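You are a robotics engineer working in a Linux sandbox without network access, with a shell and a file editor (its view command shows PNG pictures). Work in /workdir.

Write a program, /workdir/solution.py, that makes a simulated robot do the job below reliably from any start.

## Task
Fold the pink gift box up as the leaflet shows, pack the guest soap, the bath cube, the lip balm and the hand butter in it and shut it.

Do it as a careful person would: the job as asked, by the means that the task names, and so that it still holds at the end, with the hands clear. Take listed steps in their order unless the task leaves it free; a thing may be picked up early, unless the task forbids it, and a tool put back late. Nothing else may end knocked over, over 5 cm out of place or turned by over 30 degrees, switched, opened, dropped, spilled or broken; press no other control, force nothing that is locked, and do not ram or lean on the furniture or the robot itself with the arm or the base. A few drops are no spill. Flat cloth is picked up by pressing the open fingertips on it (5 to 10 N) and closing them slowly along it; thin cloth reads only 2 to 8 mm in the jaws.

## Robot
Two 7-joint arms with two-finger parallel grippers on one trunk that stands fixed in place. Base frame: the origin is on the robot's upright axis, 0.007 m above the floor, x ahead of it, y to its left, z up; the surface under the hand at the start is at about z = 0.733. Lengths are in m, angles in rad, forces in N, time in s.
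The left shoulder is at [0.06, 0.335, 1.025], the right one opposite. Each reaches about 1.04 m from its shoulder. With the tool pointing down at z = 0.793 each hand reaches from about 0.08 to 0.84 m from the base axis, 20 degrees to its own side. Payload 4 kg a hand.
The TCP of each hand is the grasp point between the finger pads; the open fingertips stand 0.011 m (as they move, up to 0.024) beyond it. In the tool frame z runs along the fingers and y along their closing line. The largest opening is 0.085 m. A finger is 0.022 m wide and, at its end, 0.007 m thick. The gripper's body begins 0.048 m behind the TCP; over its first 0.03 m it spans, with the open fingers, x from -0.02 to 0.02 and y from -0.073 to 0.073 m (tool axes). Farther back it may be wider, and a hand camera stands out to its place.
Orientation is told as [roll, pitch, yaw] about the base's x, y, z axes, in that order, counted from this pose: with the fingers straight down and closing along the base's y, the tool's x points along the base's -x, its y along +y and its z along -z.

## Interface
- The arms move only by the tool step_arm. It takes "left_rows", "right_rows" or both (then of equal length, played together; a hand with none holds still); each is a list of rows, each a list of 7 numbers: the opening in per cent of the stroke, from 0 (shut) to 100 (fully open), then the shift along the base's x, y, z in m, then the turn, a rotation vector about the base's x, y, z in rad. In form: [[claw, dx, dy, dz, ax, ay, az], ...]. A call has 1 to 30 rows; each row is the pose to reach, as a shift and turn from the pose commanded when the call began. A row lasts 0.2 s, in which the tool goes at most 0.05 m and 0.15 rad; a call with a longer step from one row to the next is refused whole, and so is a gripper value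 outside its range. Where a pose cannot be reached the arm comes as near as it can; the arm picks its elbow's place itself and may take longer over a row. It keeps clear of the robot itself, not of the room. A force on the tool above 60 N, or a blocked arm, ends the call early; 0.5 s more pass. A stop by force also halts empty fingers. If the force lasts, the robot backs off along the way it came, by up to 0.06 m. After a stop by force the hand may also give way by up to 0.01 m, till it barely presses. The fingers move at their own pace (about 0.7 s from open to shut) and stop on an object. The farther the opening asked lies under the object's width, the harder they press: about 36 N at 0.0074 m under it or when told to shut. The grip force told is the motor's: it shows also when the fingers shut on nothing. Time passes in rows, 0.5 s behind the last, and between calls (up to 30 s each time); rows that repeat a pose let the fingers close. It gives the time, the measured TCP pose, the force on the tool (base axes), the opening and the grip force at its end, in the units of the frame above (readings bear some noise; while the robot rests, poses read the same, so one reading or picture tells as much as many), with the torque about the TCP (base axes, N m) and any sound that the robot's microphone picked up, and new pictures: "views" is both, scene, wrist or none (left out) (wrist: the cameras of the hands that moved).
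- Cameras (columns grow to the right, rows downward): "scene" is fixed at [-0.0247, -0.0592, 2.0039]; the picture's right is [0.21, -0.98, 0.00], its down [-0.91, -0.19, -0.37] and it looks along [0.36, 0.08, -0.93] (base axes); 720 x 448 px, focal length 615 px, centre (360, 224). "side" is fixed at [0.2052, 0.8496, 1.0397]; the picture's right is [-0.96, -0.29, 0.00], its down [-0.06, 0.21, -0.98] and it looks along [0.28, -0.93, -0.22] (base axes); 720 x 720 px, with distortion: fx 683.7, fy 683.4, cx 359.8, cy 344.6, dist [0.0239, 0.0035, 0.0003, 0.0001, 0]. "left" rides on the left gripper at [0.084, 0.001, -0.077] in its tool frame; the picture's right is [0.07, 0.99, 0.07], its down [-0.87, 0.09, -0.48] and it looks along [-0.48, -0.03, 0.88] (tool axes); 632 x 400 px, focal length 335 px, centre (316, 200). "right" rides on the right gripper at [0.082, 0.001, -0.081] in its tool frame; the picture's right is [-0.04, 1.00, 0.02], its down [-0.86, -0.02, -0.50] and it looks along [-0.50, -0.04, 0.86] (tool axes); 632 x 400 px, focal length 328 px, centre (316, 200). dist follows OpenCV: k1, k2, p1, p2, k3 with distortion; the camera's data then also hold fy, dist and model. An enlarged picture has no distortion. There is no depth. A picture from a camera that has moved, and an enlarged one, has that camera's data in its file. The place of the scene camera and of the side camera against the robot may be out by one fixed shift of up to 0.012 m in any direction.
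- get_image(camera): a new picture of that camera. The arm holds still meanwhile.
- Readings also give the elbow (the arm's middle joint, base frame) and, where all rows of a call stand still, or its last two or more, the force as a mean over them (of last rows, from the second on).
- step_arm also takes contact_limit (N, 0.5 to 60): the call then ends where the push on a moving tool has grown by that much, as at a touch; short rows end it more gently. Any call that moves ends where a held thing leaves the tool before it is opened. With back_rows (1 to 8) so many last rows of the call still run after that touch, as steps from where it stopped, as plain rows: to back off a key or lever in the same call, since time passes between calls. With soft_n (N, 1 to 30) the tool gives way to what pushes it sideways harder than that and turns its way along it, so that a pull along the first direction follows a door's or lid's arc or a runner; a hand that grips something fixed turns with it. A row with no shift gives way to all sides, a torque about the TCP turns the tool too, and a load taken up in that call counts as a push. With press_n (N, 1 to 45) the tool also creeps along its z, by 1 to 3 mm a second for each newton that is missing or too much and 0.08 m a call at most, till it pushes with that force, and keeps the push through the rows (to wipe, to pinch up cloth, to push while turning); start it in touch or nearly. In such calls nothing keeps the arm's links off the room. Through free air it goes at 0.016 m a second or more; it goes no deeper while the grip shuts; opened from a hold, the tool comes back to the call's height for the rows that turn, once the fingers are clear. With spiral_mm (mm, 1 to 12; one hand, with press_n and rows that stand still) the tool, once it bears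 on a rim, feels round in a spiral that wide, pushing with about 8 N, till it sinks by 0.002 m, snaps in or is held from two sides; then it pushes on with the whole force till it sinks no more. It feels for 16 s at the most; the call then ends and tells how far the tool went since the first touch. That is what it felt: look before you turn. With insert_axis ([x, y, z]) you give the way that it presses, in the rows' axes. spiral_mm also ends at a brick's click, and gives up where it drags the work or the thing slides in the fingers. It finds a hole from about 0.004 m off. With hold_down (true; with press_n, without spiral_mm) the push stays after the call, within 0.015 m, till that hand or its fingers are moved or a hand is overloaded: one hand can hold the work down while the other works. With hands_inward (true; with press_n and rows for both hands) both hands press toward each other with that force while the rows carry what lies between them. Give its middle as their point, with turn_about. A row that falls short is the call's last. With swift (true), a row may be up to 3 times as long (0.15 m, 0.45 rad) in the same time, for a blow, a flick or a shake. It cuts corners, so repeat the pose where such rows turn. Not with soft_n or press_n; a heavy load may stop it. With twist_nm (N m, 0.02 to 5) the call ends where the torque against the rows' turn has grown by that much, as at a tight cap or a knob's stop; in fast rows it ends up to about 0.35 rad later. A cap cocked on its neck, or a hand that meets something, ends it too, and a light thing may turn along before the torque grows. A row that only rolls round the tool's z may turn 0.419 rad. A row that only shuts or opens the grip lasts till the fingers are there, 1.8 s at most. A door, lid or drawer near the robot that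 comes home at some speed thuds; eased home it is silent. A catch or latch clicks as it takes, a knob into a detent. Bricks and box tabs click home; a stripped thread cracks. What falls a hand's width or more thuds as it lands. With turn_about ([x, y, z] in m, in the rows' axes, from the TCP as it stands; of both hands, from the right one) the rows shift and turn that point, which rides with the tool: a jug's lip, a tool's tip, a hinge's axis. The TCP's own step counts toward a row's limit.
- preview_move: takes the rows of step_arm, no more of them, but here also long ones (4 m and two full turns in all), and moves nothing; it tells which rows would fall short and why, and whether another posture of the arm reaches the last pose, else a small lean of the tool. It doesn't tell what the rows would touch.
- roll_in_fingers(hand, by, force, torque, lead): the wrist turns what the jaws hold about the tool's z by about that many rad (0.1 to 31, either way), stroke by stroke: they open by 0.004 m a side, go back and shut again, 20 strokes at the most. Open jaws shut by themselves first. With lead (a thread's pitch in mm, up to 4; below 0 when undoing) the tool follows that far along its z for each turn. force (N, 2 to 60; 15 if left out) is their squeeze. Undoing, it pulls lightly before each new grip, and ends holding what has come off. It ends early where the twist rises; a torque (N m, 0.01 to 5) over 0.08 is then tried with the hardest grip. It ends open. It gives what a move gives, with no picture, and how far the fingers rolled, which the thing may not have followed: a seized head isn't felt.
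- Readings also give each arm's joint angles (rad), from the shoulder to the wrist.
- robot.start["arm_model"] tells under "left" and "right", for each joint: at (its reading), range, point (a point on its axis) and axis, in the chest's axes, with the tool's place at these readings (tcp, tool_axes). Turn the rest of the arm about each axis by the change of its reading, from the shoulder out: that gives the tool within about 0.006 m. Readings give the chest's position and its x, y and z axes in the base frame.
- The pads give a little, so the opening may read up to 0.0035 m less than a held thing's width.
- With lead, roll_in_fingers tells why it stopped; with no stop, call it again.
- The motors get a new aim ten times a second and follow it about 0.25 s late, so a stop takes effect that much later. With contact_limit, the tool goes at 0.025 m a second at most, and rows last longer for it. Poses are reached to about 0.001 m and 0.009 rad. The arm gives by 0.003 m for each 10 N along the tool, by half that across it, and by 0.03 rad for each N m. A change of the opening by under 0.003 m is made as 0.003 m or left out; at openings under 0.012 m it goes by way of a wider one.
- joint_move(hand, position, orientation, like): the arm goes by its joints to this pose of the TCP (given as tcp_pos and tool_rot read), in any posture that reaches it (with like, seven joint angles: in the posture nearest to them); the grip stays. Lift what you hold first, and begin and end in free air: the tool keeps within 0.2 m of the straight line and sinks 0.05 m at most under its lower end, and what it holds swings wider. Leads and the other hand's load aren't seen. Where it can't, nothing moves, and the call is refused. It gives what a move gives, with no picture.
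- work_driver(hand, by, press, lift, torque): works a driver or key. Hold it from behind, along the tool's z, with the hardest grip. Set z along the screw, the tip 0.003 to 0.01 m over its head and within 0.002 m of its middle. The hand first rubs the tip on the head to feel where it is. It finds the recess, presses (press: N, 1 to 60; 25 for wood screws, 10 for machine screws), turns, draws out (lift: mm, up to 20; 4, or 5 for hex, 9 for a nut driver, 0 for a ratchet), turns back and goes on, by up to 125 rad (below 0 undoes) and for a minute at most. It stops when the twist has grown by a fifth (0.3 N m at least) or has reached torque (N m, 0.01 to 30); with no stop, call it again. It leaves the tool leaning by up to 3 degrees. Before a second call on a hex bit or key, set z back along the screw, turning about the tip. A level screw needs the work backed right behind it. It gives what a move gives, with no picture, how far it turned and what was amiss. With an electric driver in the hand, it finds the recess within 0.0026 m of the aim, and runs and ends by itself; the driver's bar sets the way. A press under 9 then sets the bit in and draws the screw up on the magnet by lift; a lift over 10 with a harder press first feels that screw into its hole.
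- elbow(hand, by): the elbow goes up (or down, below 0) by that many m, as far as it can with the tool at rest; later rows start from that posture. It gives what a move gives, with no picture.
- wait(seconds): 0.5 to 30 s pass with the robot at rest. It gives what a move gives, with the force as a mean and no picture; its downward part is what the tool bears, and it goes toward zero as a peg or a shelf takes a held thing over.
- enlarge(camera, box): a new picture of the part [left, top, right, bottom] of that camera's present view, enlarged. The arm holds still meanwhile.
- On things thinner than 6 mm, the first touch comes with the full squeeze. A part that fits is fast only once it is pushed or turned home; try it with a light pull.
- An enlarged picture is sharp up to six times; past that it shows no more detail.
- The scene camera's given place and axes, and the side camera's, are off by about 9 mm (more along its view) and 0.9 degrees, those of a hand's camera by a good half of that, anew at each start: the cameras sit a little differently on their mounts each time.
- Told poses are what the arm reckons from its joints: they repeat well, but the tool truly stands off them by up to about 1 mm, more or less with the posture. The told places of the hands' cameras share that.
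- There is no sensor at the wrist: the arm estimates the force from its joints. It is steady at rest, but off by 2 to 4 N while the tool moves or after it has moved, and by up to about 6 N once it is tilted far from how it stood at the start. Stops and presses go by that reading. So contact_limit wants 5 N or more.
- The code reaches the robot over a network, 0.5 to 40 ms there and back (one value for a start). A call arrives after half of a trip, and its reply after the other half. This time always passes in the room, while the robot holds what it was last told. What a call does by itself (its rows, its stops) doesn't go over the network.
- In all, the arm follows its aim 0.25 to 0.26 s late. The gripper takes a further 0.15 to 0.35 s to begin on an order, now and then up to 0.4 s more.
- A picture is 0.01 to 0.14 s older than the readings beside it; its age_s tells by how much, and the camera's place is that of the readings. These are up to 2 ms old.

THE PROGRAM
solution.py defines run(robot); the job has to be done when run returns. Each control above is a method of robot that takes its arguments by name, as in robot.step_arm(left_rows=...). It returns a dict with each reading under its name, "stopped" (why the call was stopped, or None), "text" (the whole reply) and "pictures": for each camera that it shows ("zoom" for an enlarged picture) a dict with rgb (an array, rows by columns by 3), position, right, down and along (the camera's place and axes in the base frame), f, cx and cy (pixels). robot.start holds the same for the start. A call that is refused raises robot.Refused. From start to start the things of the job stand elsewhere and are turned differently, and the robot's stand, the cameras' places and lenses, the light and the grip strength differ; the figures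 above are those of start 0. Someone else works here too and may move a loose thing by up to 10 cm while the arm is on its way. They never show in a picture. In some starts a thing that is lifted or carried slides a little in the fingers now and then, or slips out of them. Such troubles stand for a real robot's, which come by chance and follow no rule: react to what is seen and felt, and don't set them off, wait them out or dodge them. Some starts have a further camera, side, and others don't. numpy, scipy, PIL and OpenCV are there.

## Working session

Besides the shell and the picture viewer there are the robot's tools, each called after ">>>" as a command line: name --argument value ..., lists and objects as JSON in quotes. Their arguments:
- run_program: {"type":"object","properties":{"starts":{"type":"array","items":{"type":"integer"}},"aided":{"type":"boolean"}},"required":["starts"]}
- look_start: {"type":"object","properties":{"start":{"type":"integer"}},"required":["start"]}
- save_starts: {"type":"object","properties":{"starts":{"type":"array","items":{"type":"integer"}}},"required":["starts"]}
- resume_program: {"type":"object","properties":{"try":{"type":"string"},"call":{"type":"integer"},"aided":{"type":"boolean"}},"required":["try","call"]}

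Start 0 reads:
t: 0.0
left_tcp_pos: [0.4433, 0.1223, 1.0602]
left_tool_rot: [0.0, 0.0, 0.0]
left_wrist_force: [0.0, 0.2, 0.1]
left_moment: [-0.02, -0.01, -0.03]
left_finger_gap: 0.0853
left_gripper_force: 0.1
left_joint angles: [0.04, 0.38, -0.674, 1.428, 0.236, 1.415, 2.428]
left_elbow: [0.2131, 0.3309, 1.417]
right_tcp_pos: [0.5065, -0.1969, 1.0438]
right_tool_rot: [0.0, 0.0, 0.0]
right_wrist_force: [0.0, -0.1, 0.0]
right_moment: [0.02, -0.01, -0.01]
right_finger_gap: 0.0853
right_gripper_force: 0.0
right_joint angles: [-0.288, 0.562, -0.998, 1.361, 0.466, 1.464, 2.456]
right_elbow: [0.268, -0.3998, 1.3838]
chest position: [-0.0, 0.0001, 1.0249]
chest axes: [[1.0, 0.0003, 0.0], [-0.0003, 1.0, 0.0], [0.0, 0.0, 1.0]]
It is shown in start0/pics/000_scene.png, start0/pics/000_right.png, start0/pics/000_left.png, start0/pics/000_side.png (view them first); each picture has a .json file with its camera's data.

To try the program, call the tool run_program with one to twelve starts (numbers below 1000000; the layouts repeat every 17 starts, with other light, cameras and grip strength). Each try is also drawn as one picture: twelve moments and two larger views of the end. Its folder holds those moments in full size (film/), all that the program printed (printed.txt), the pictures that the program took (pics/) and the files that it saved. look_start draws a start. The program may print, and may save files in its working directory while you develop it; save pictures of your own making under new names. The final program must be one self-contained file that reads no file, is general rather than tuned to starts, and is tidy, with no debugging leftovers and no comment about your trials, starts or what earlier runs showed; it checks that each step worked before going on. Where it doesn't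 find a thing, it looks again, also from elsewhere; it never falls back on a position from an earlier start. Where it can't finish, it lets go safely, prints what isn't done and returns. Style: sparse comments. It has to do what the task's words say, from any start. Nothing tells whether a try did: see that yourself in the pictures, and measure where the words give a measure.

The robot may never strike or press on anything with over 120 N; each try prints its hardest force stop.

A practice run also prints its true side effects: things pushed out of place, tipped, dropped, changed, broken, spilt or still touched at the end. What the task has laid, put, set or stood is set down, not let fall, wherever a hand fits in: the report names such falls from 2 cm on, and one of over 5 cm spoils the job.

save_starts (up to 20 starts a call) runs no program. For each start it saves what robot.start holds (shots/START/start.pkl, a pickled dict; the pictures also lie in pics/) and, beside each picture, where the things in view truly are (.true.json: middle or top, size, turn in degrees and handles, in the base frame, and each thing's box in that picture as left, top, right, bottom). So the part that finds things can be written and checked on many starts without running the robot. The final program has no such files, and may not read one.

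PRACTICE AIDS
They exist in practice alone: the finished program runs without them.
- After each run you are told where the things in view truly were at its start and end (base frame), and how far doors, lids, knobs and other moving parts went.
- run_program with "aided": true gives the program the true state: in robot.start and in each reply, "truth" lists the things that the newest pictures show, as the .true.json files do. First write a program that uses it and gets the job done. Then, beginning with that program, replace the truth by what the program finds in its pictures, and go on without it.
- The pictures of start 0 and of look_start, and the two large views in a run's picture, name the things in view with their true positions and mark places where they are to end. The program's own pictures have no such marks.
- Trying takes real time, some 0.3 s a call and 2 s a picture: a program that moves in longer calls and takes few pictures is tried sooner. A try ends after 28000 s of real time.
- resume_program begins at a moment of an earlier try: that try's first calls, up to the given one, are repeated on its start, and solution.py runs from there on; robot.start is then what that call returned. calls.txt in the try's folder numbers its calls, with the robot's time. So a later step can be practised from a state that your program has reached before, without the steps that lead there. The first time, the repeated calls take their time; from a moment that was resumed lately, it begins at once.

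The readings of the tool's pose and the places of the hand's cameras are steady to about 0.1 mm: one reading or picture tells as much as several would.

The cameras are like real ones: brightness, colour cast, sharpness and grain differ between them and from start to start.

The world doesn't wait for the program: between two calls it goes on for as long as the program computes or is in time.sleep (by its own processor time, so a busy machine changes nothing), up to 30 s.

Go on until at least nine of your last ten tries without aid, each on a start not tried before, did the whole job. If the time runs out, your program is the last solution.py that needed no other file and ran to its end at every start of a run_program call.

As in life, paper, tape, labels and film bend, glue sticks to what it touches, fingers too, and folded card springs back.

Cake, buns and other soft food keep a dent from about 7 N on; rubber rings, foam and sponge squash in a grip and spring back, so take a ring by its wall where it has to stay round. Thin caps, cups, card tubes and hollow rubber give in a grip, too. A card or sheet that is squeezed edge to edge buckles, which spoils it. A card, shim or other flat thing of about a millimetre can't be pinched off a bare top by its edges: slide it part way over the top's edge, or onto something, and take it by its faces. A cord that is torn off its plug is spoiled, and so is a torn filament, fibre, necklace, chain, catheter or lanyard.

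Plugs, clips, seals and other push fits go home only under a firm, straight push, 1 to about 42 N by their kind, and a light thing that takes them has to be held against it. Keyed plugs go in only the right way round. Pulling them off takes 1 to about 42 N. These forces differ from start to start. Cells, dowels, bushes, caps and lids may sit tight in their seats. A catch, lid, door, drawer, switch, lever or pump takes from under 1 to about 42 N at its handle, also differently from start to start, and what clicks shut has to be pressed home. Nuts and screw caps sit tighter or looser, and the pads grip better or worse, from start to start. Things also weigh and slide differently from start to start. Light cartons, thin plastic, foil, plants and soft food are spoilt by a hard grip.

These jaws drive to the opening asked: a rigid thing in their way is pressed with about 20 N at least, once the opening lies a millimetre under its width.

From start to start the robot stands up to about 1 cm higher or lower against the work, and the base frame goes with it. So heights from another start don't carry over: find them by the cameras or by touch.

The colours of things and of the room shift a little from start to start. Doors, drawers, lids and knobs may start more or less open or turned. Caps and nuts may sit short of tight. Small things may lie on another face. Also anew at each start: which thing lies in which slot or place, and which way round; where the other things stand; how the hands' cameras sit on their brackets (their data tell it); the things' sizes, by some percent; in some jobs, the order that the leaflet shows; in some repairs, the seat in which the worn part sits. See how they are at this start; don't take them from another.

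```bash
cd /workdir; ls -laR . | head -50; for f in start0/pics/*.json; do echo $f; cat $f; echo; done; nproc; free -g; python3 -V
```

```text
.:
total 16
drwxr-xr-x  4 agent agent 4096 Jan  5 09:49 .
drwxr-xr-x 22 root  root  4096 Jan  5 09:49 ..
drwxr-xr-x  2 agent agent 4096 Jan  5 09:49 pics
drwxr-xr-x  3 agent agent 4096 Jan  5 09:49 start0

./pics:
total 8
drwxr-xr-x 2 agent agent 4096 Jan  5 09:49 .
drwxr-xr-x 4 agent agent 4096 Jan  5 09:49 ..

./start0:
total 12
drwxr-xr-x 3 agent agent 4096 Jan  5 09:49 .
drwxr-xr-x 4 agent agent 4096 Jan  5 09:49 ..
drwxr-xr-x 2 agent agent 4096 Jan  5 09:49 pics

./start0/pics:
total 1932
drwxr-xr-x 2 agent agent   4096 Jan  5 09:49 .
drwxr-xr-x 3 agent agent   4096 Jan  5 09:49 ..
-rw-r--r-- 1 agent agent    198 Jan  1  1970 000_left.json
-rw-r--r-- 1 agent agent 379795 Jan  1  1970 000_left.png
-rw-r--r-- 1 agent agent    197 Jan  1  1970 000_right.json
-rw-r--r-- 1 agent agent 303772 Jan  1  1970 000_right.png
-rw-r--r-- 1 agent agent    199 Jan  1  1970 000_scene.json
-rw-r--r-- 1 agent agent 476517 Jan  1  1970 000_scene.png
-rw-r--r-- 1 agent agent    273 Jan  1  1970 000_side.json
-rw-r--r-- 1 agent agent 785299 Jan  1  1970 000_side.png
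start0/pics/000_left.json
{"position": [0.3591, 0.1216, 1.1377], "right": [-0.068, 0.9949, -0.0744], "down": [0.8752, 0.0953, 0.4745], "along": [0.4791, -0.0328, -0.8772], "f": 334.8, "cx": 316.0, "cy": 200.0, "age_s": 0.04}
start0/pics/000_right.json
{"position": [0.4236, -0.1956, 1.1245], "right": [0.0356, 0.999, -0.0239], "down": [0.8658, -0.0189, 0.5], "along": [0.4991, -0.0385, -0.8657], "f": 328.4, "cx": 316.0, "cy": 200.0, "age_s": 0.018}
start0/pics/000_scene.json
{"position": [-0.0247, -0.0592, 2.0039], "right": [0.208, -0.9781, 0.0], "down": [-0.9106, -0.1936, -0.3652], "along": [0.3572, 0.0759, -0.9309], "f": 615.4, "cx": 360.0, "cy": 224.0, "age_s": 0.083}
start0/pics/000_side.json
{"position": [0.2052, 0.8496, 1.0397], "right": [-0.9566, -0.2915, 0.0], "down": [-0.064, 0.21, -0.9756], "along": [0.2844, -0.9332, -0.2196], "f": 683.7, "cx": 359.8, "cy": 344.6, "fy": 683.4, "dist": [0.0239, 0.0035, 0.0003, 0.0001, 0], "model": "radial", "age_s": 0.078}
2
               total        used        free      shared  buff/cache   available
Mem:               3           0           3           0           0           3
Swap:              0           0           0
Python 3.13.15
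```

View /workdir/start0/pics/000_scene.png

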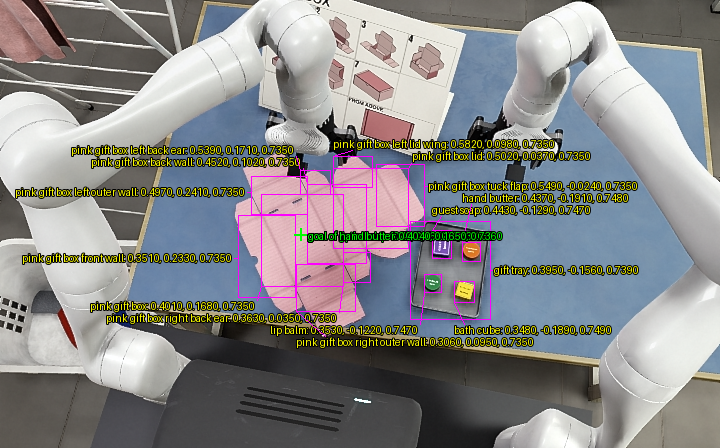

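View /workdir/start0/pics/000_right.png

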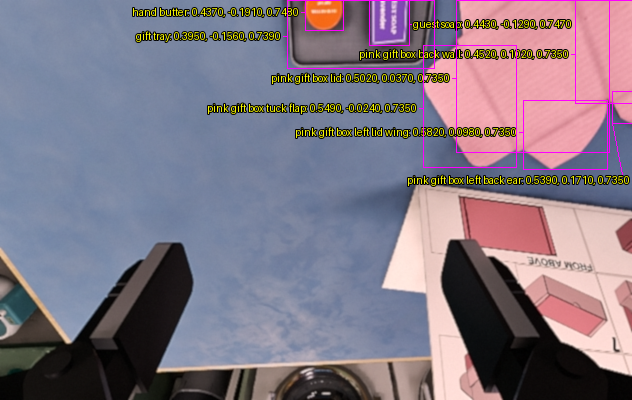

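View /workdir/start0/pics/000_left.png

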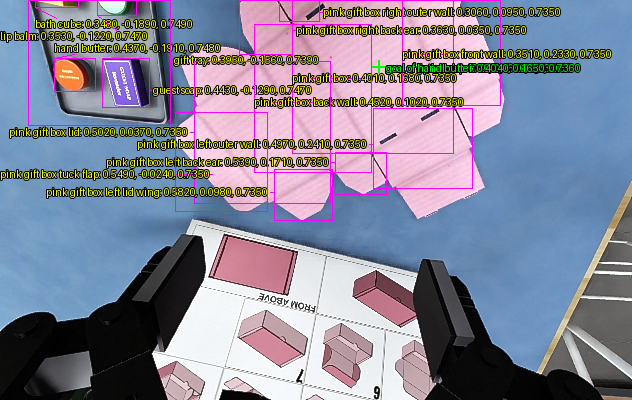

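View /workdir/start0/pics/000_side.png

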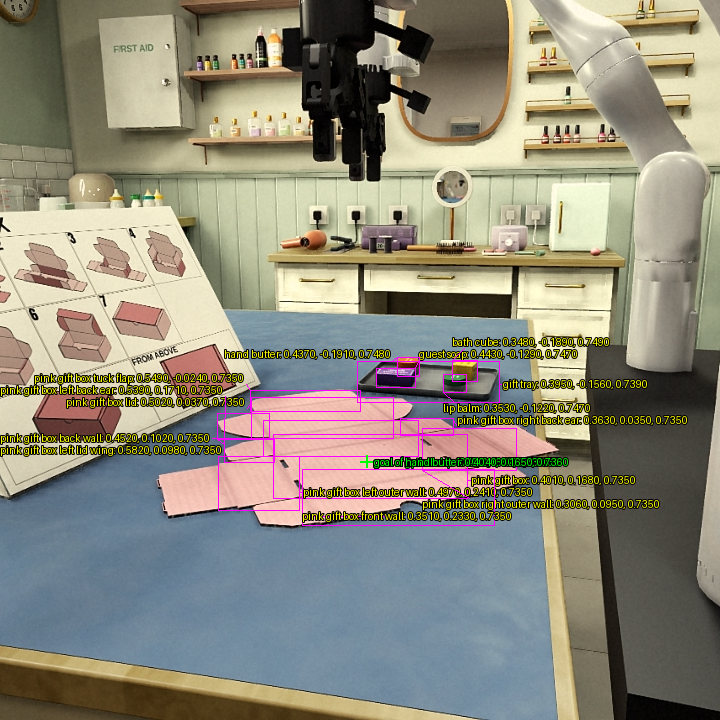

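>>> save_starts --starts '[0,1,2,3,4,5,6,7,8,9,10,11,12,13,14,15,16,17,18,19]'

```text
shots/0: start.pkl, pics/000_scene.true.json, pics/000_right.true.json, pics/000_left.true.json, pics/000_side.true.json
shots/1: start.pkl, pics/000_scene.true.json, pics/000_right.true.json, pics/000_left.true.json, pics/000_side.true.json
shots/2: start.pkl, pics/000_scene.true.json, pics/000_right.true.json, pics/000_left.true.json, pics/000_side.true.json
shots/3: start.pkl, pics/000_scene.true.json, pics/000_right.true.json, pics/000_left.true.json, pics/000_side.true.json
shots/4: start.pkl, pics/000_scene.true.json, pics/000_right.true.json, pics/000_left.true.json, pics/000_side.true.json
shots/5: start.pkl, pics/000_scene.true.json, pics/000_right.true.json, pics/000_left.true.json, pics/000_side.true.json
shots/6: start.pkl, pics/000_scene.true.json, pics/000_right.true.json, pics/000_left.true.json, pics/000_side.true.json
shots/7: start.pkl, pics/000_scene.true.json, pics/000_right.true.json, pics/000_left.true.json, pics/000_side.true.json
shots/8: start.pkl, pics/000_scene.true.json, pics/000_right.true.json, pics/000_left.true.json, pics/000_side.true.json
shots/9: start.pkl, pics/000_scene.true.json, pics/000_right.true.json, pics/000_left.true.json, pics/000_side.true.json
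shots/10: start.pkl, pics/000_scene.true.json, pics/000_right.true.json, pics/000_left.true.json, pics/000_side.true.json
shots/11: start.pkl, pics/000_scene.true.json, pics/000_right.true.json, pics/000_left.true.json, pics/000_side.true.json
shots/12: start.pkl, pics/000_scene.true.json, pics/000_right.true.json, pics/000_left.true.json, pics/000_side.true.json
shots/13: start.pkl, pics/000_scene.true.json, pics/000_right.true.json, pics/000_left.true.json, pics/000_side.true.json
shots/14: start.pkl, pics/000_scene.true.json, pics/000_right.true.json, pics/000_left.true.json, pics/000_side.true.json
shots/15: start.pkl, pics/000_scene.true.json, pics/000_right.true.json, pics/000_left.true.json, pics/000_side.true.json
shots/16: start.pkl, pics/000_scene.true.json, pics/000_right.true.json, pics/000_left.true.json, pics/000_side.true.json
shots/17: start.pkl, pics/000_scene.true.json, pics/000_right.true.json, pics/000_left.true.json, pics/000_side.true.json
shots/18: start.pkl, pics/000_scene.true.json, pics/000_right.true.json, pics/000_left.true.json, pics/000_side.true.json
shots/19: start.pkl, pics/000_scene.true.json, pics/000_right.true.json, pics/000_left.true.json, pics/000_side.true.json
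```

```bash
cd /workdir; ls -R shots/0; cat shots/0/pics/000_scene.true.json; python3 -c "
import pickle
d=pickle.load(open('shots/0/start.pkl','rb'))
for k,v in d.items():
    if k=='pictures':
        for c,p in v.items(): print(c,{a:(b if a!='rgb' else b.shape) for a,b in p.items()})
    else: print(k,repr(v))
"; pip list 2>/dev/null
```

```text
shots/0:
pics
start.pkl

shots/0/pics:
000_left.json
000_left.png
000_left.true.json
000_right.json
000_right.png
000_right.true.json
000_scene.json
000_scene.png
000_scene.true.json
000_side.json
000_side.png
000_side.true.json
{"time_s": 0.0, "things": [{"name": "pink gift box", "centre": [0.401, 0.168, 0.735], "size": [0.181, 0.108, 0.003], "yaw": -143.0, "tilt": 0, "foot_top_z": [0.733, 0.736], "box": [261, 194, 343, 286]}, {"name": "guest soap", "centre": [0.443, -0.129, 0.747], "size": [0.054, 0.035, 0.019], "yaw": 4.0, "tilt": 0, "foot_top_z": [0.737, 0.756], "box": [432, 230, 451, 258]}, {"name": "pink gift box inside", "top": [0.404, 0.165, 0.736], "size": [0.137, 0.081], "yaw": -143.0}, {"name": "bath cube", "centre": [0.348, -0.189, 0.749], "size": [0.032, 0.032, 0.024], "yaw": -96.0, "tilt": 0, "foot_top_z": [0.737, 0.761], "box": [454, 281, 474, 302]}, {"name": "lip balm", "centre": [0.353, -0.122, 0.747], "size": [0.034, 0.034, 0.019], "yaw": -90.0, "tilt": 0, "foot_top_z": [0.737, 0.757], "box": [424, 274, 441, 292]}, {"name": "hand butter", "centre": [0.437, -0.191, 0.748], "size": [0.036, 0.036, 0.022], "yaw": -90.0, "tilt": 0, "foot_top_z": [0.737, 0.759], "box": [462, 242, 480, 261]}, {"name": "pink gift box back wall", "centre": [0.452, 0.102, 0.735], "moves": "turns", "axis": [-0.79, -0.61, 0.0], "pivot": [0.434, 0.125, 0.735], "now": -0.0, "shut_open": [90.0, 0.0], "box": [307, 184, 366, 263]}, {"name":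 "gift tray", "centre": [0.395, -0.156, 0.739], "size": [0.142, 0.193, 0.012], "yaw": -90.0, "tilt": 0, "foot_top_z": [0.733, 0.745], "box": [410, 221, 490, 319]}, {"name": "pink gift box lid", "centre": [0.502, 0.037, 0.735], "moves": "turns", "axis": [-0.79, -0.61, 0.0], "pivot": [0.47, 0.079, 0.735], "now": -0.0, "shut_open": [90.0, 0.0], "box": [333, 168, 408, 248]}, {"name": "pink gift box left back ear", "centre": [0.539, 0.171, 0.735], "handles": [[0.551, 0.185, 0.735]], "moves": "turns", "axis": [0.61, -0.79, 0.0], "pivot": [0.522, 0.155, 0.735], "now": 0.0, "shut_open": [90.0, 0.0], "box": [300, 170, 330, 194]}, {"name": "pink gift box right back ear", "centre": [0.363, 0.035, 0.735], "handles": [[0.346, 0.027, 0.735]], "moves": "turns", "axis": [-0.61, 0.79, 0.0], "pivot": [0.383, 0.048, 0.735], "now": 0.0, "shut_open": [90.0, 0.0], "box": [343, 252, 370, 282]}, {"name": "pink gift box left outer wall", "centre": [0.497, 0.241, 0.735], "moves": "turns", "axis": [0.61, -0.79, 0.0], "pivot": [0.474, 0.223, 0.735], "now": -0.0, "shut_open": [90.0, 0.0], "box": [251, 176, 307, 214]}, {"name": "pink gift box right outer wall", "centre": [0.306, 0.095, 0.735], "moves": "turns", "axis": [-0.61, 0.79, 0.0], "pivot": [0.329, 0.113, 0.735], "now": -0.0, "shut_open": [90.0, 0.0], "box": [296, 264, 355, 311]}, {"name": "pink gift box left lid wing", "centre": [0.582, 0.098, 0.735], "handles": [[0.604, 0.102, 0.735]], "moves": "turns", "axis": [0.61, -0.79, 0.0], "pivot": [0.564, 0.087, 0.735], "now": 0.0, "shut_open": [90.0, 0.0], "box": [333, 156, 372, 187]}, {"name": "pink gift box front wall", "centre": [0.351, 0.233, 0.735], "moves": "turns", "axis": [0.79, 0.61, 0.0], "pivot": [0.369, 0.211, 0.735], "now": 0.0, "shut_open": [90.0, 0.0], "box": [238, 215, 295, 297]}, {"name":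 "pink gift box tuck flap", "centre": [0.549, -0.024, 0.735], "handles": [[0.56, -0.038, 0.735]], "moves": "turns", "axis": [-0.79, -0.61, 0.0], "pivot": [0.533, -0.004, 0.735], "now": -0.0, "shut_open": [90.0, 0.0], "box": [376, 164, 424, 226]}]}stopped None
text 't: 0.0\nleft_tcp_pos: [0.4433, 0.1223, 1.0602]\nleft_tool_rot: [0.0, 0.0, 0.0]\nleft_wrist_force: [0.0, 0.2, 0.1]\nleft_moment: [-0.02, -0.01, -0.03]\nleft_finger_gap: 0.0853\nleft_gripper_force: 0.1\nleft_joint angles: [0.04, 0.38, -0.674, 1.428, 0.236, 1.415, 2.428]\nleft_elbow: [0.2131, 0.3309, 1.417]\nright_tcp_pos: [0.5065, -0.1969, 1.0438]\nright_tool_rot: [0.0, 0.0, 0.0]\nright_wrist_force: [0.0, -0.1, 0.0]\nright_moment: [0.02, -0.01, -0.01]\nright_finger_gap: 0.0853\nright_gripper_force: 0.0\nright_joint angles: [-0.288, 0.562, -0.998, 1.361, 0.466, 1.464, 2.456]\nright_elbow: [0.268, -0.3998, 1.3838]\nchest position: [-0.0, 0.0001, 1.0249]\nchest axes: [[1.0, 0.0003, 0.0], [-0.0003, 1.0, 0.0], [0.0, 0.0, 1.0]]'
t 0.0
left_tcp_pos [0.4433, 0.1223, 1.0602]
left_tool_rot [0.0, 0.0, 0.0]
left_wrist_force [0.0, 0.2, 0.1]
left_moment [-0.02, -0.01, -0.03]
left_finger_gap 0.0853
left_gripper_force 0.1
left_joint angles [0.04, 0.38, -0.674, 1.428, 0.236, 1.415, 2.428]
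left_elbow [0.2131, 0.3309, 1.417]
right_tcp_pos [0.5065, -0.1969, 1.0438]
right_tool_rot [0.0, 0.0, 0.0]
right_wrist_force [0.0, -0.1, 0.0]
right_moment [0.02, -0.01, -0.01]
right_finger_gap 0.0853
right_gripper_force 0.0
right_joint angles [-0.288, 0.562, -0.998, 1.361, 0.466, 1.464, 2.456]
right_elbow [0.268, -0.3998, 1.3838]
chest position [-0.0, 0.0001, 1.0249]
chest axes [[1.0, 0.0003, 0.0], [-0.0003, 1.0, 0.0], [0.0, 0.0, 1.0]]
scene {'position': array([-0.0247, -0.0592,  2.0039]), 'right': array([ 0.208 , -0.9781,  0.    ]), 'down': array([-0.9106, -0.1936, -0.3652]), 'along': array([ 0.3572,  0.0759, -0.9309]), 'f': 615.4, 'cx': 360.0, 'cy': 224.0, 'age_s': 0.083, 'rgb': (448, 720, 3)}
right {'position': array([ 0.4236, -0.1956,  1.1245]), 'right': array([ 0.0356,  0.999 , -0.0239]), 'down': array([ 0.8658, -0.0189,  0.5   ]), 'along': array([ 0.4991, -0.0385, -0.8657]), 'f': 328.4, 'cx': 316.0, 'cy': 200.0, 'age_s': 0.018, 'rgb': (400, 632, 3)}
left {'position': array([0.3591, 0.1216, 1.1377]), 'right': array([-0.068 ,  0.9949, -0.0744]), 'down': array([0.8752, 0.0953, 0.4745]), 'along': array([ 0.4791, -0.0328, -0.8772]), 'f': 334.8, 'cx': 316.0, 'cy': 200.0, 'age_s': 0.04, 'rgb': (400, 632, 3)}
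side {'position': array([0.2052, 0.8496, 1.0397]), 'right': array([-0.9566, -0.2915,  0.    ]), 'down': array([-0.064 ,  0.21  , -0.9756]), 'along': array([ 0.2844, -0.9332, -0.2196]), 'f': 683.7, 'cx': 359.8, 'cy': 344.6, 'fy': 683.4, 'dist': array([0.0239, 0.0035, 0.0003, 0.0001, 0.    ]), 'model': 'radial', 'age_s': 0.078, 'rgb': (720, 720, 3)}
arm_model {'left': {'at': [0.03979, 0.38066, -0.67282, 1.4275, 0.23649, 1.41494, 2.42793], 'range': [[-3.05433, 3.05433], [-2.19911, 2.19911], [-3.05433, 3.05433], [0.03491, 2.53073], [-3.05433, 3.05433], [-2.04204, 2.04204], [-3.05433, 3.05433]], 'point': [[0.06, 0.33, -0.1284], [0.0602, 0.3354, 0.0], [0.1386, 0.3386, 0.1953], [0.2128, 0.3307, 0.3921], [0.3645, 0.191, 0.3613], [0.4434, 0.1223, 0.3449], [0.4434, 0.1221, 0.1775]], 'axis': [[0.0, 0.0, -1.0], [0.0398, 0.9992, 0.0], [0.3712, -0.0148, 0.9284], [0.6093, 0.7584, -0.2315], [0.7465, -0.6471, -0.1549], [0.655, 0.7557, -0.0001], [0.0002, -0.0003, -1.0]], 'slides': [False, False, False, False, False, False, False], 'tcp': [0.4434, 0.1221, 0.0354], 'tool_axes': [[-1.0, 0.0004, -0.0002], [0.0004, 1.0, -0.0003], [0.0002, -0.0003, -1.0]]}, 'right': {'at': [-0.28746, 0.56182, -0.99815, 1.36136, 0.46618, 1.46398, 2.4555], 'range': [[-3.05433, 3.05433], [-2.19911, 2.19911], [-3.05433, 3.05433], [0.03491, 2.53073], [-3.05433, 3.05433], [-2.04204, 2.04204], [-3.05433, 3.05433]], 'point': [[0.06, -0.33, -0.1284], [0.0585, -0.3352, 0.0], [0.1641, -0.373, 0.178], [0.2683, -0.4002, 0.3589], [0.4253, -0.2643, 0.3396], [0.5066, -0.1975, 0.3283], [0.5065, -0.1972, 0.1609]], 'axis': [[0.0, 0.0, 1.0], [0.2835, 0.959, 0.0], [-0.5109, 0.151, -0.8463], [-0.5285, 0.7213, 0.4478], [-0.7694, -0.6298, 0.1064], [-0.6334, 0.7739, 0.0009], [0.0004, -0.0009, 1.0]], 'slides': [False, False, False, False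, False, False, False], 'tcp': [0.5064, -0.1971, 0.0188], 'tool_axes': [[-1.0, 0.0002, 0.0004], [0.0002, 1.0, 0.0009], [-0.0004, 0.0009, -1.0]]}}
```

```bash
cd /workdir; python3 -c "
import json,glob,pickle
for s in range(20):
    T={}
    for f in glob.glob(f'shots/{s}/pics/*.true.json'):
        for t in json.load(open(f))['things']: T[t['name']]=t
    b=T['pink gift box']
    d=pickle.load(open(f'shots/{s}/start.pkl','rb'))
    print(s,b['centre'],b['size'],b['yaw'],'tray',T['gift tray']['centre'],T['gift tray']['yaw'],T['gift tray']['size'],list(d['pictures']), d['left_tcp_pos'], d['right_tcp_pos'])
    print('    ',[(n,T[n]['size'],T[n]['yaw'],T[n]['tilt']) for n in ['guest soap','bath cube','lip balm','hand butter'] if n in T])
    print('    ',[n.replace('pink gift box','') for n in T])
"
python3 -c "
from PIL import Image
for k in range(2):
  W=Image.new('RGB',(720*3,448*3))
  for i in range(9):
    W.paste(Image.open(f'shots/{k*9+i}/pics/000_scene.png'),(720*(i%3),448*(i//3)))
  W.save(f'/tmp/m{k}.png')
"; python3 -c "import cv2,scipy,numpy;print(cv2.__version__,scipy.__version__,numpy.__version__)"; python3 -c "import mujoco"; python3 -c "import matplotlib"
```

```text
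0 [0.401, 0.168, 0.735] [0.181, 0.108, 0.003] -143.0 tray [0.395, -0.156, 0.739] -90.0 [0.142, 0.193, 0.012] ['scene', 'right', 'left', 'side'] [0.4433, 0.1223, 1.0602] [0.5065, -0.1969, 1.0438]
     [('guest soap', [0.054, 0.035, 0.019], 4.0, 0), ('bath cube', [0.032, 0.032, 0.024], -96.0, 0), ('lip balm', [0.034, 0.034, 0.019], -90.0, 0), ('hand butter', [0.036, 0.036, 0.022], -90.0, 0)]
     ['', 'guest soap', ' inside', 'bath cube', 'lip balm', 'hand butter', ' back wall', 'gift tray', ' lid', ' left back ear', ' right back ear', ' left outer wall', ' right outer wall', ' left lid wing', ' front wall', ' tuck flap']
4.12.0 1.16.1 2.3.5Traceback (most recent call last):
  File "<string>", line 9, in <module>
    print(s,b['centre'],b['size'],b['yaw'],'tray',T['gift tray']['centre'],T['gift tray']['yaw'],T['gift tray']['size'],list(d['pictures']), d['left_tcp_pos'], d['right_tcp_pos'])
                                                  ~^^^^^^^^^^^^^
KeyError: 'gift tray'
Traceback (most recent call last):
  File "<string>", line 1, in <module>
    import matplotlib
ModuleNotFoundError: No module named 'matplotlib'
```

View /tmp/m0.png

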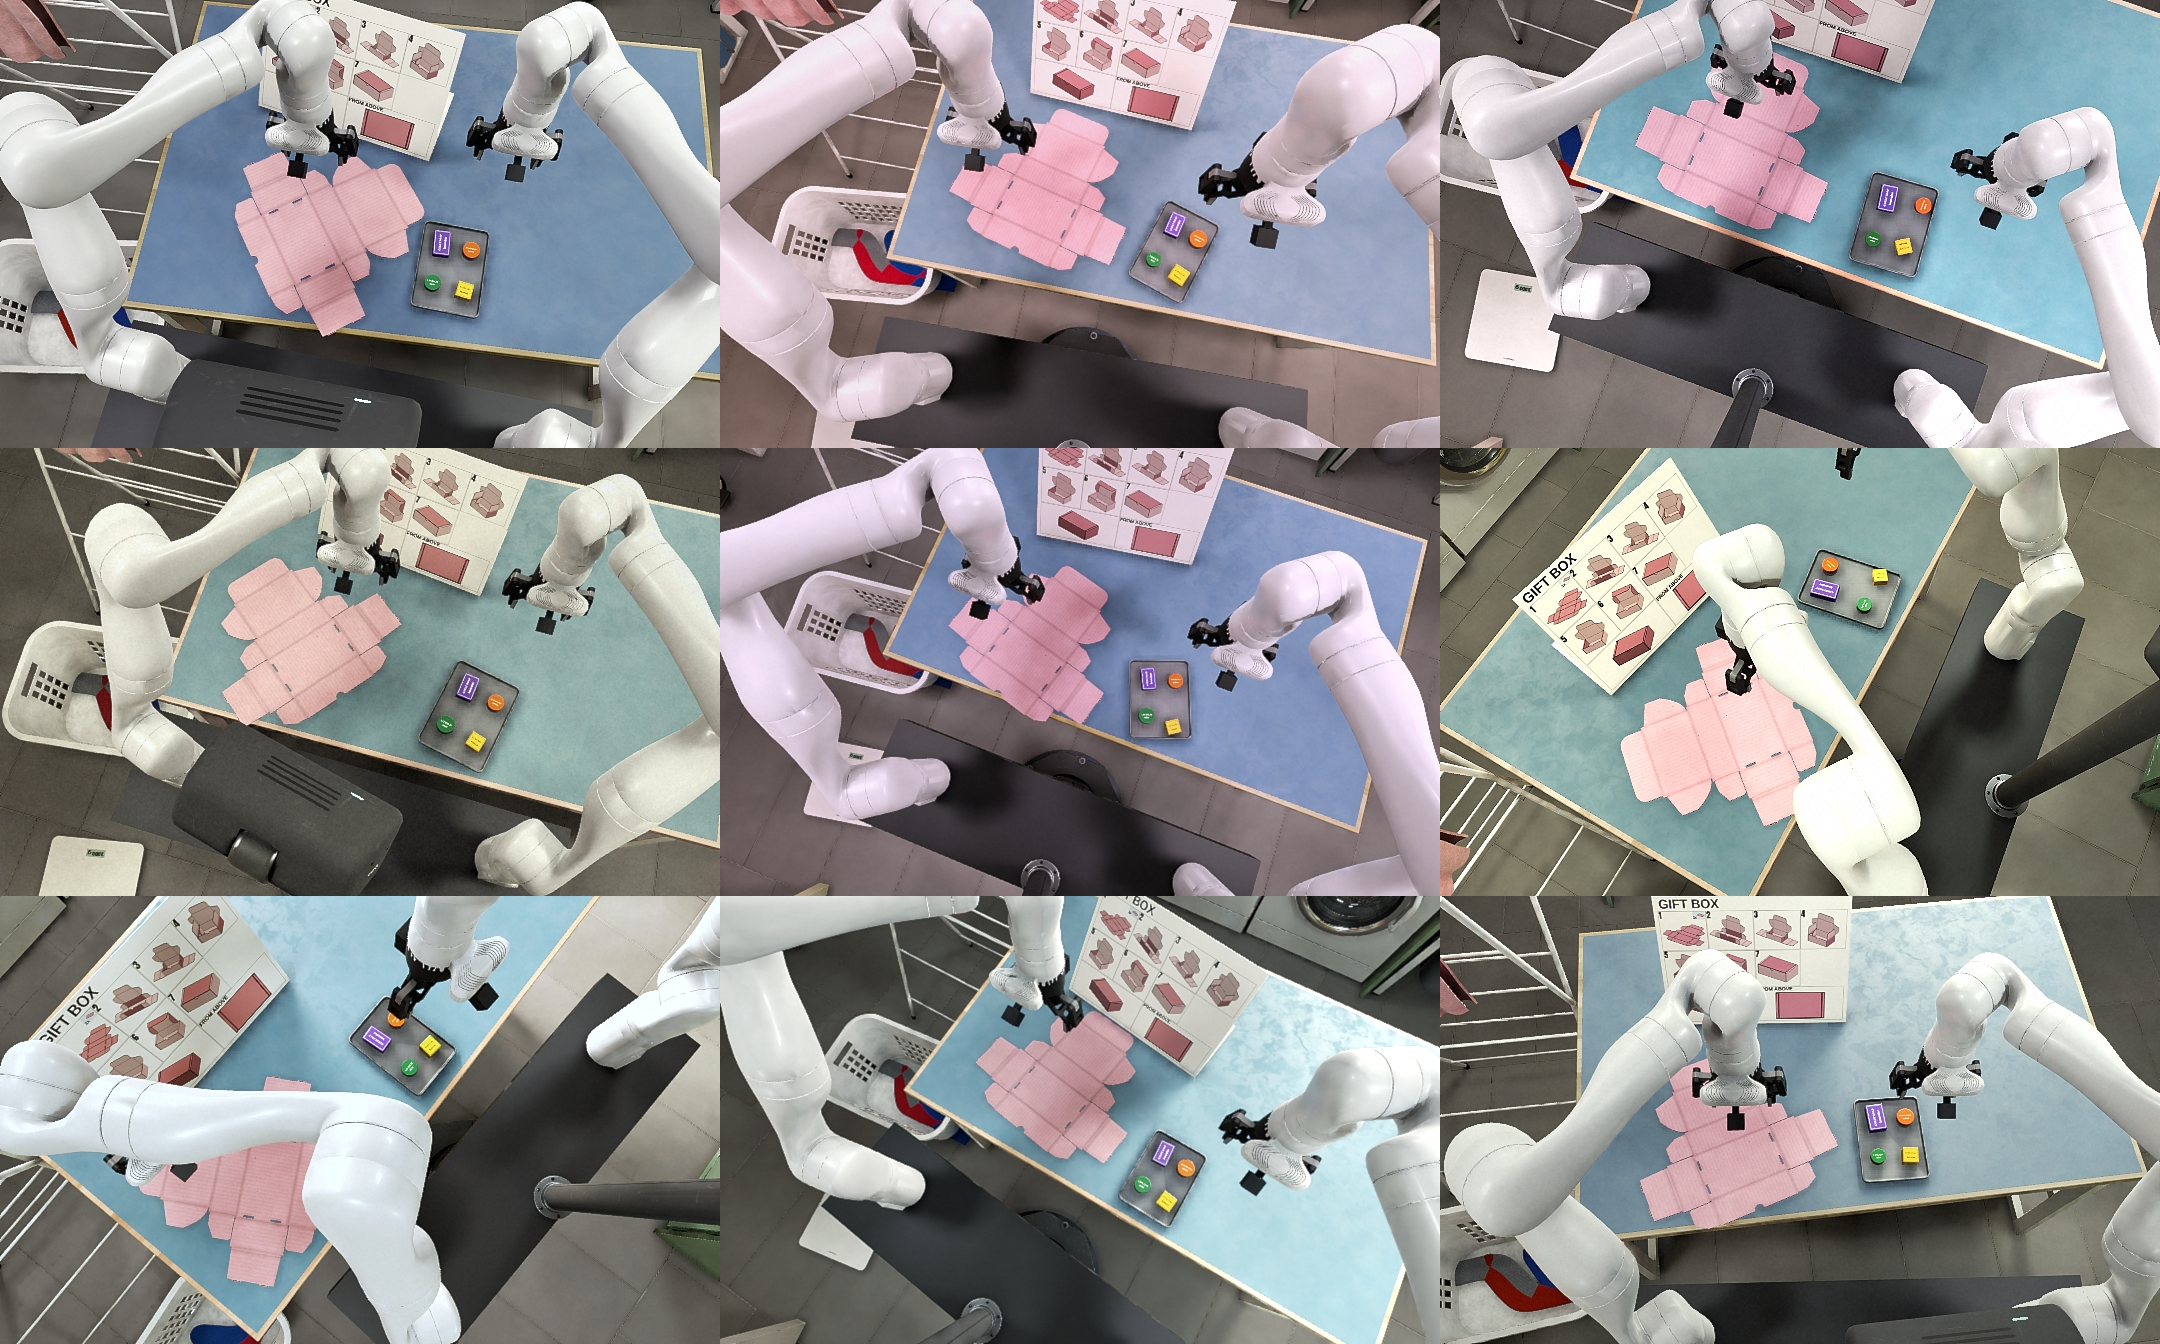

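View /tmp/m1.png

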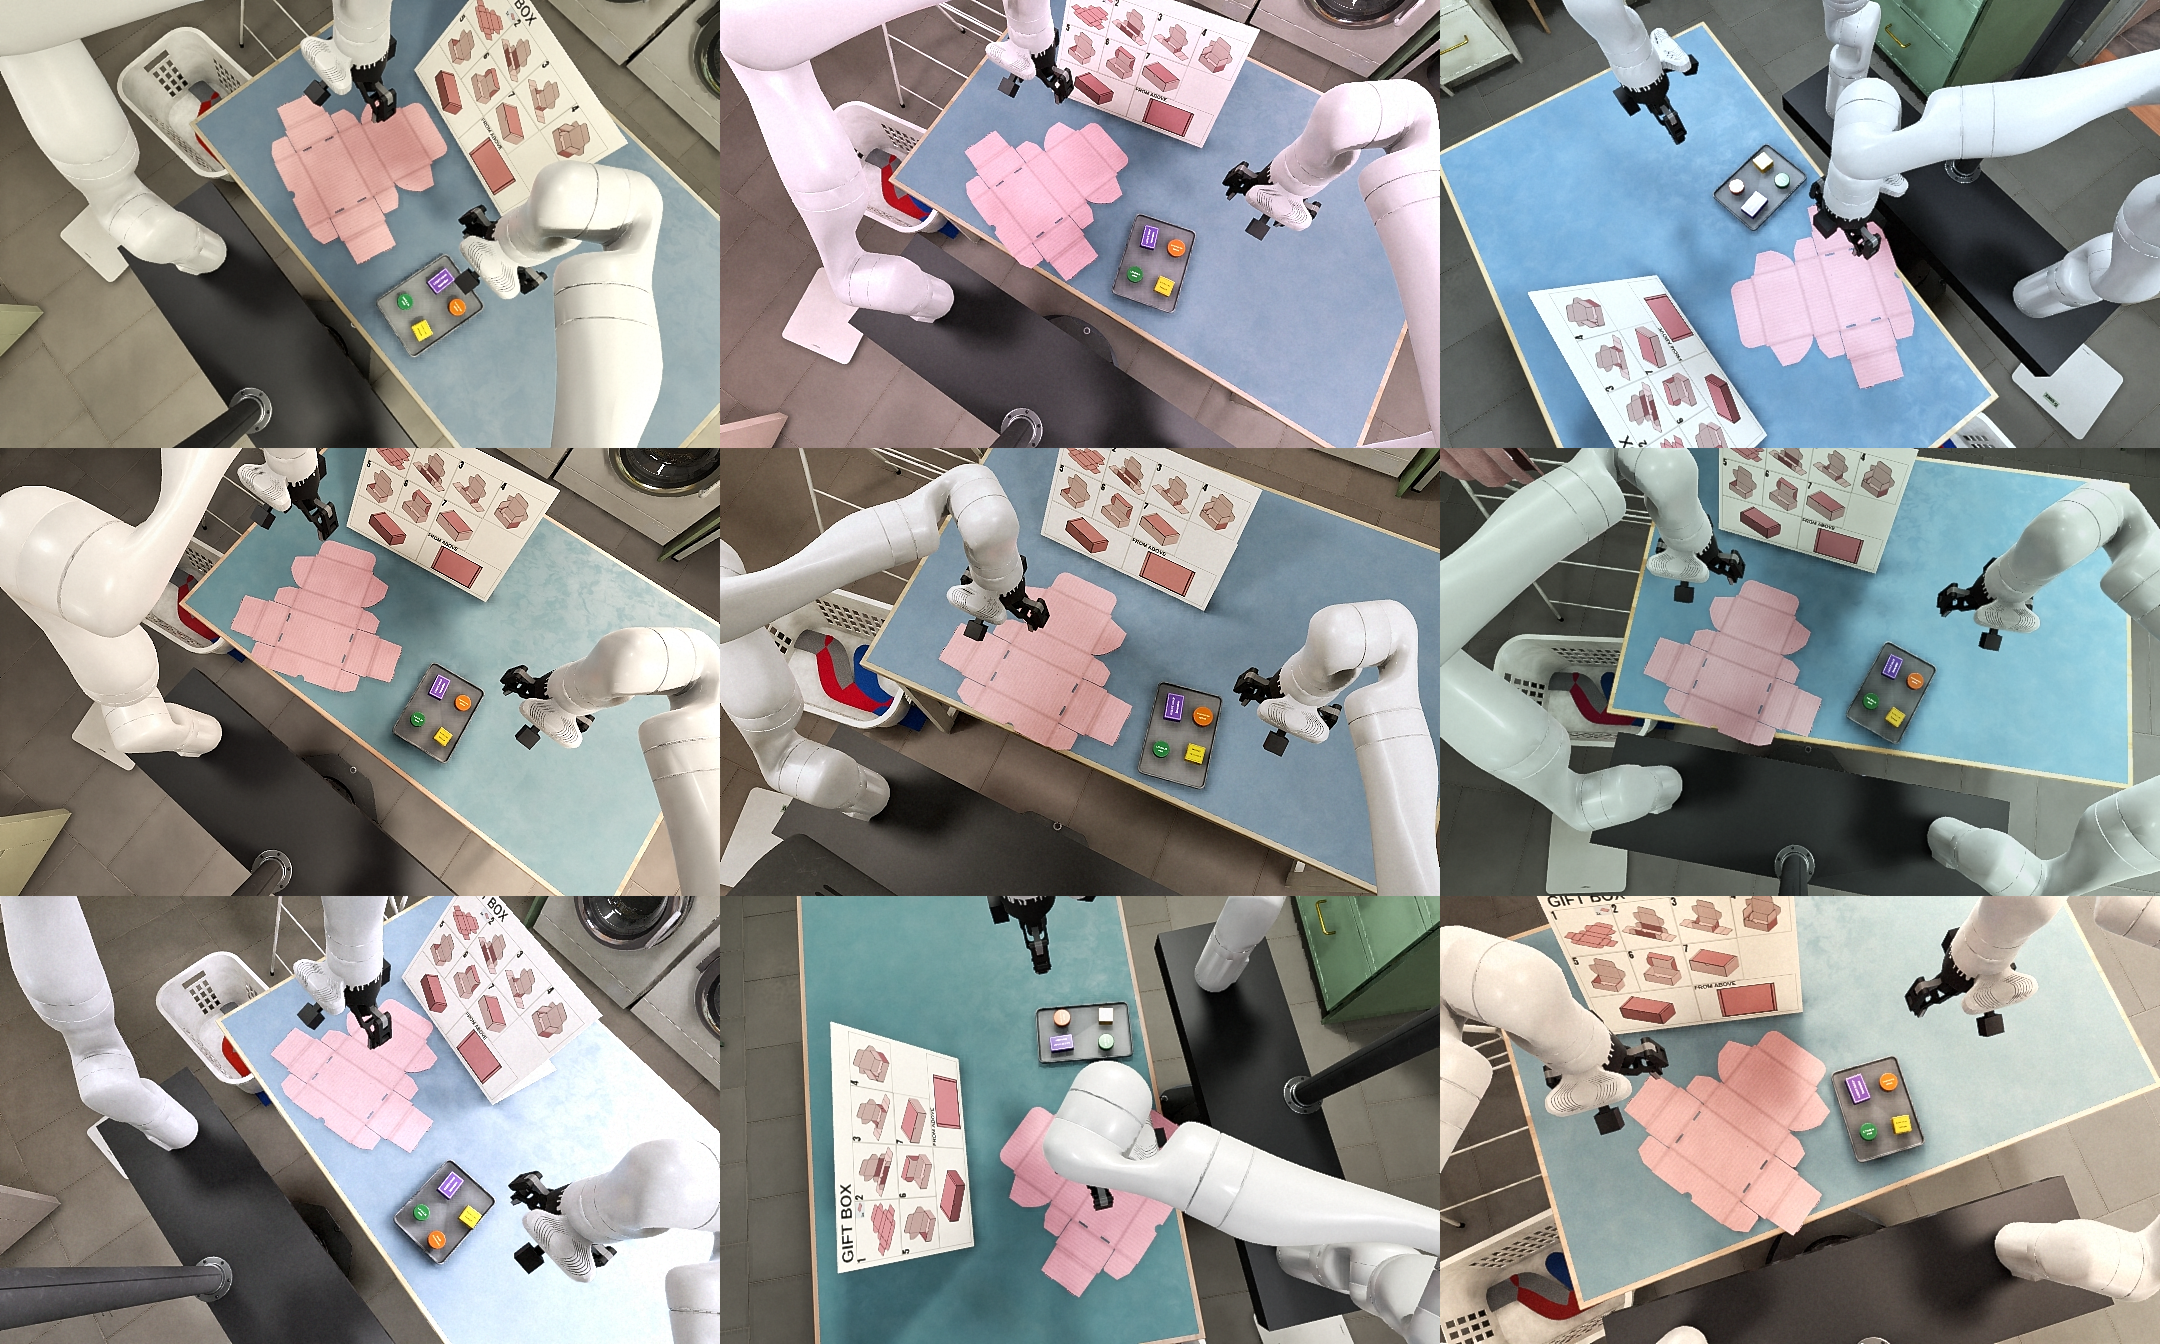

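```bash
cd /workdir; python3 -c "
import json,glob,pickle
for s in range(20):
    T={}
    for f in glob.glob(f'shots/{s}/pics/*.true.json'):
        for t in json.load(open(f))['things']: T[t['name']]=t
    b=T['pink gift box']
    d=pickle.load(open(f'shots/{s}/start.pkl','rb'))
    tr=T['gift tray']
    print(s,b['centre'],b['size'],b.get('yaw'),'tray',tr['centre'],tr.get('yaw'),tr.get('size'),list(d['pictures']), d['left_tcp_pos'], d['right_tcp_pos'], d['left_tool_rot'])
    print('    ',[(n,T[n].get('size'),T[n].get('yaw')) for n in ['guest soap','bath cube','lip balm','hand butter'] if n in T], T.get('pink gift box inside'))
    print('    ',[n.replace('pink gift box','') for n in T])
"; python3 -c "
import importlib.metadata as m
print(sorted((d.metadata['Name'],d.version) for d in m.distributions()))"; which gcc g++ ffmpeg
```

```text
0 [0.401, 0.168, 0.735] [0.181, 0.108, 0.003] -143.0 tray [0.395, -0.156, 0.739] -90.0 [0.142, 0.193, 0.012] ['scene', 'right', 'left', 'side'] [0.4433, 0.1223, 1.0602] [0.5065, -0.1969, 1.0438] [0.0, 0.0, 0.0]
     [('guest soap', [0.054, 0.035, 0.019], 4.0), ('bath cube', [0.032, 0.032, 0.024], -96.0), ('lip balm', [0.034, 0.034, 0.019], -90.0), ('hand butter', [0.036, 0.036, 0.022], -90.0)] {'name': 'pink gift box inside', 'top': [0.404, 0.165, 0.736], 'size': [0.137, 0.081], 'yaw': -143.0}
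     ['', 'guest soap', ' inside', 'bath cube', 'lip balm', 'hand butter', ' back wall', 'gift tray', ' lid', ' left back ear', ' right back ear', ' left outer wall', ' right outer wall', ' left lid wing', ' front wall', ' tuck flap']
[('PyOpenGL', '3.1.10'), ('absl-py', '2.2.2'), ('etils', '1.12.0'), ('fsspec', '2024.12.0'), ('glfw', '2.10.0'), ('importlib_resources', '6.4.4'), ('mujoco', '3.10.0'), ('numpy', '2.3.5'), ('opencv-python-headless', '4.12.0.88'), ('pillow', '12.3.0'), ('scipy', '1.16.1'), ('typing_extensions', '4.15.0'), ('zipp', '3.21.0')]Traceback (most recent call last):
  File "<string>", line 9, in <module>
    tr=T['gift tray']
       ~^^^^^^^^^^^^^
KeyError: 'gift tray'
which: no gcc in (/usr/local/sbin:/usr/local/bin:/usr/sbin:/usr/bin:/sbin:/bin)
which: no g++ in (/usr/local/sbin:/usr/local/bin:/usr/sbin:/usr/bin:/sbin:/bin)
which: no ffmpeg in (/usr/local/sbin:/usr/local/bin:/usr/sbin:/usr/bin:/sbin:/bin)
```

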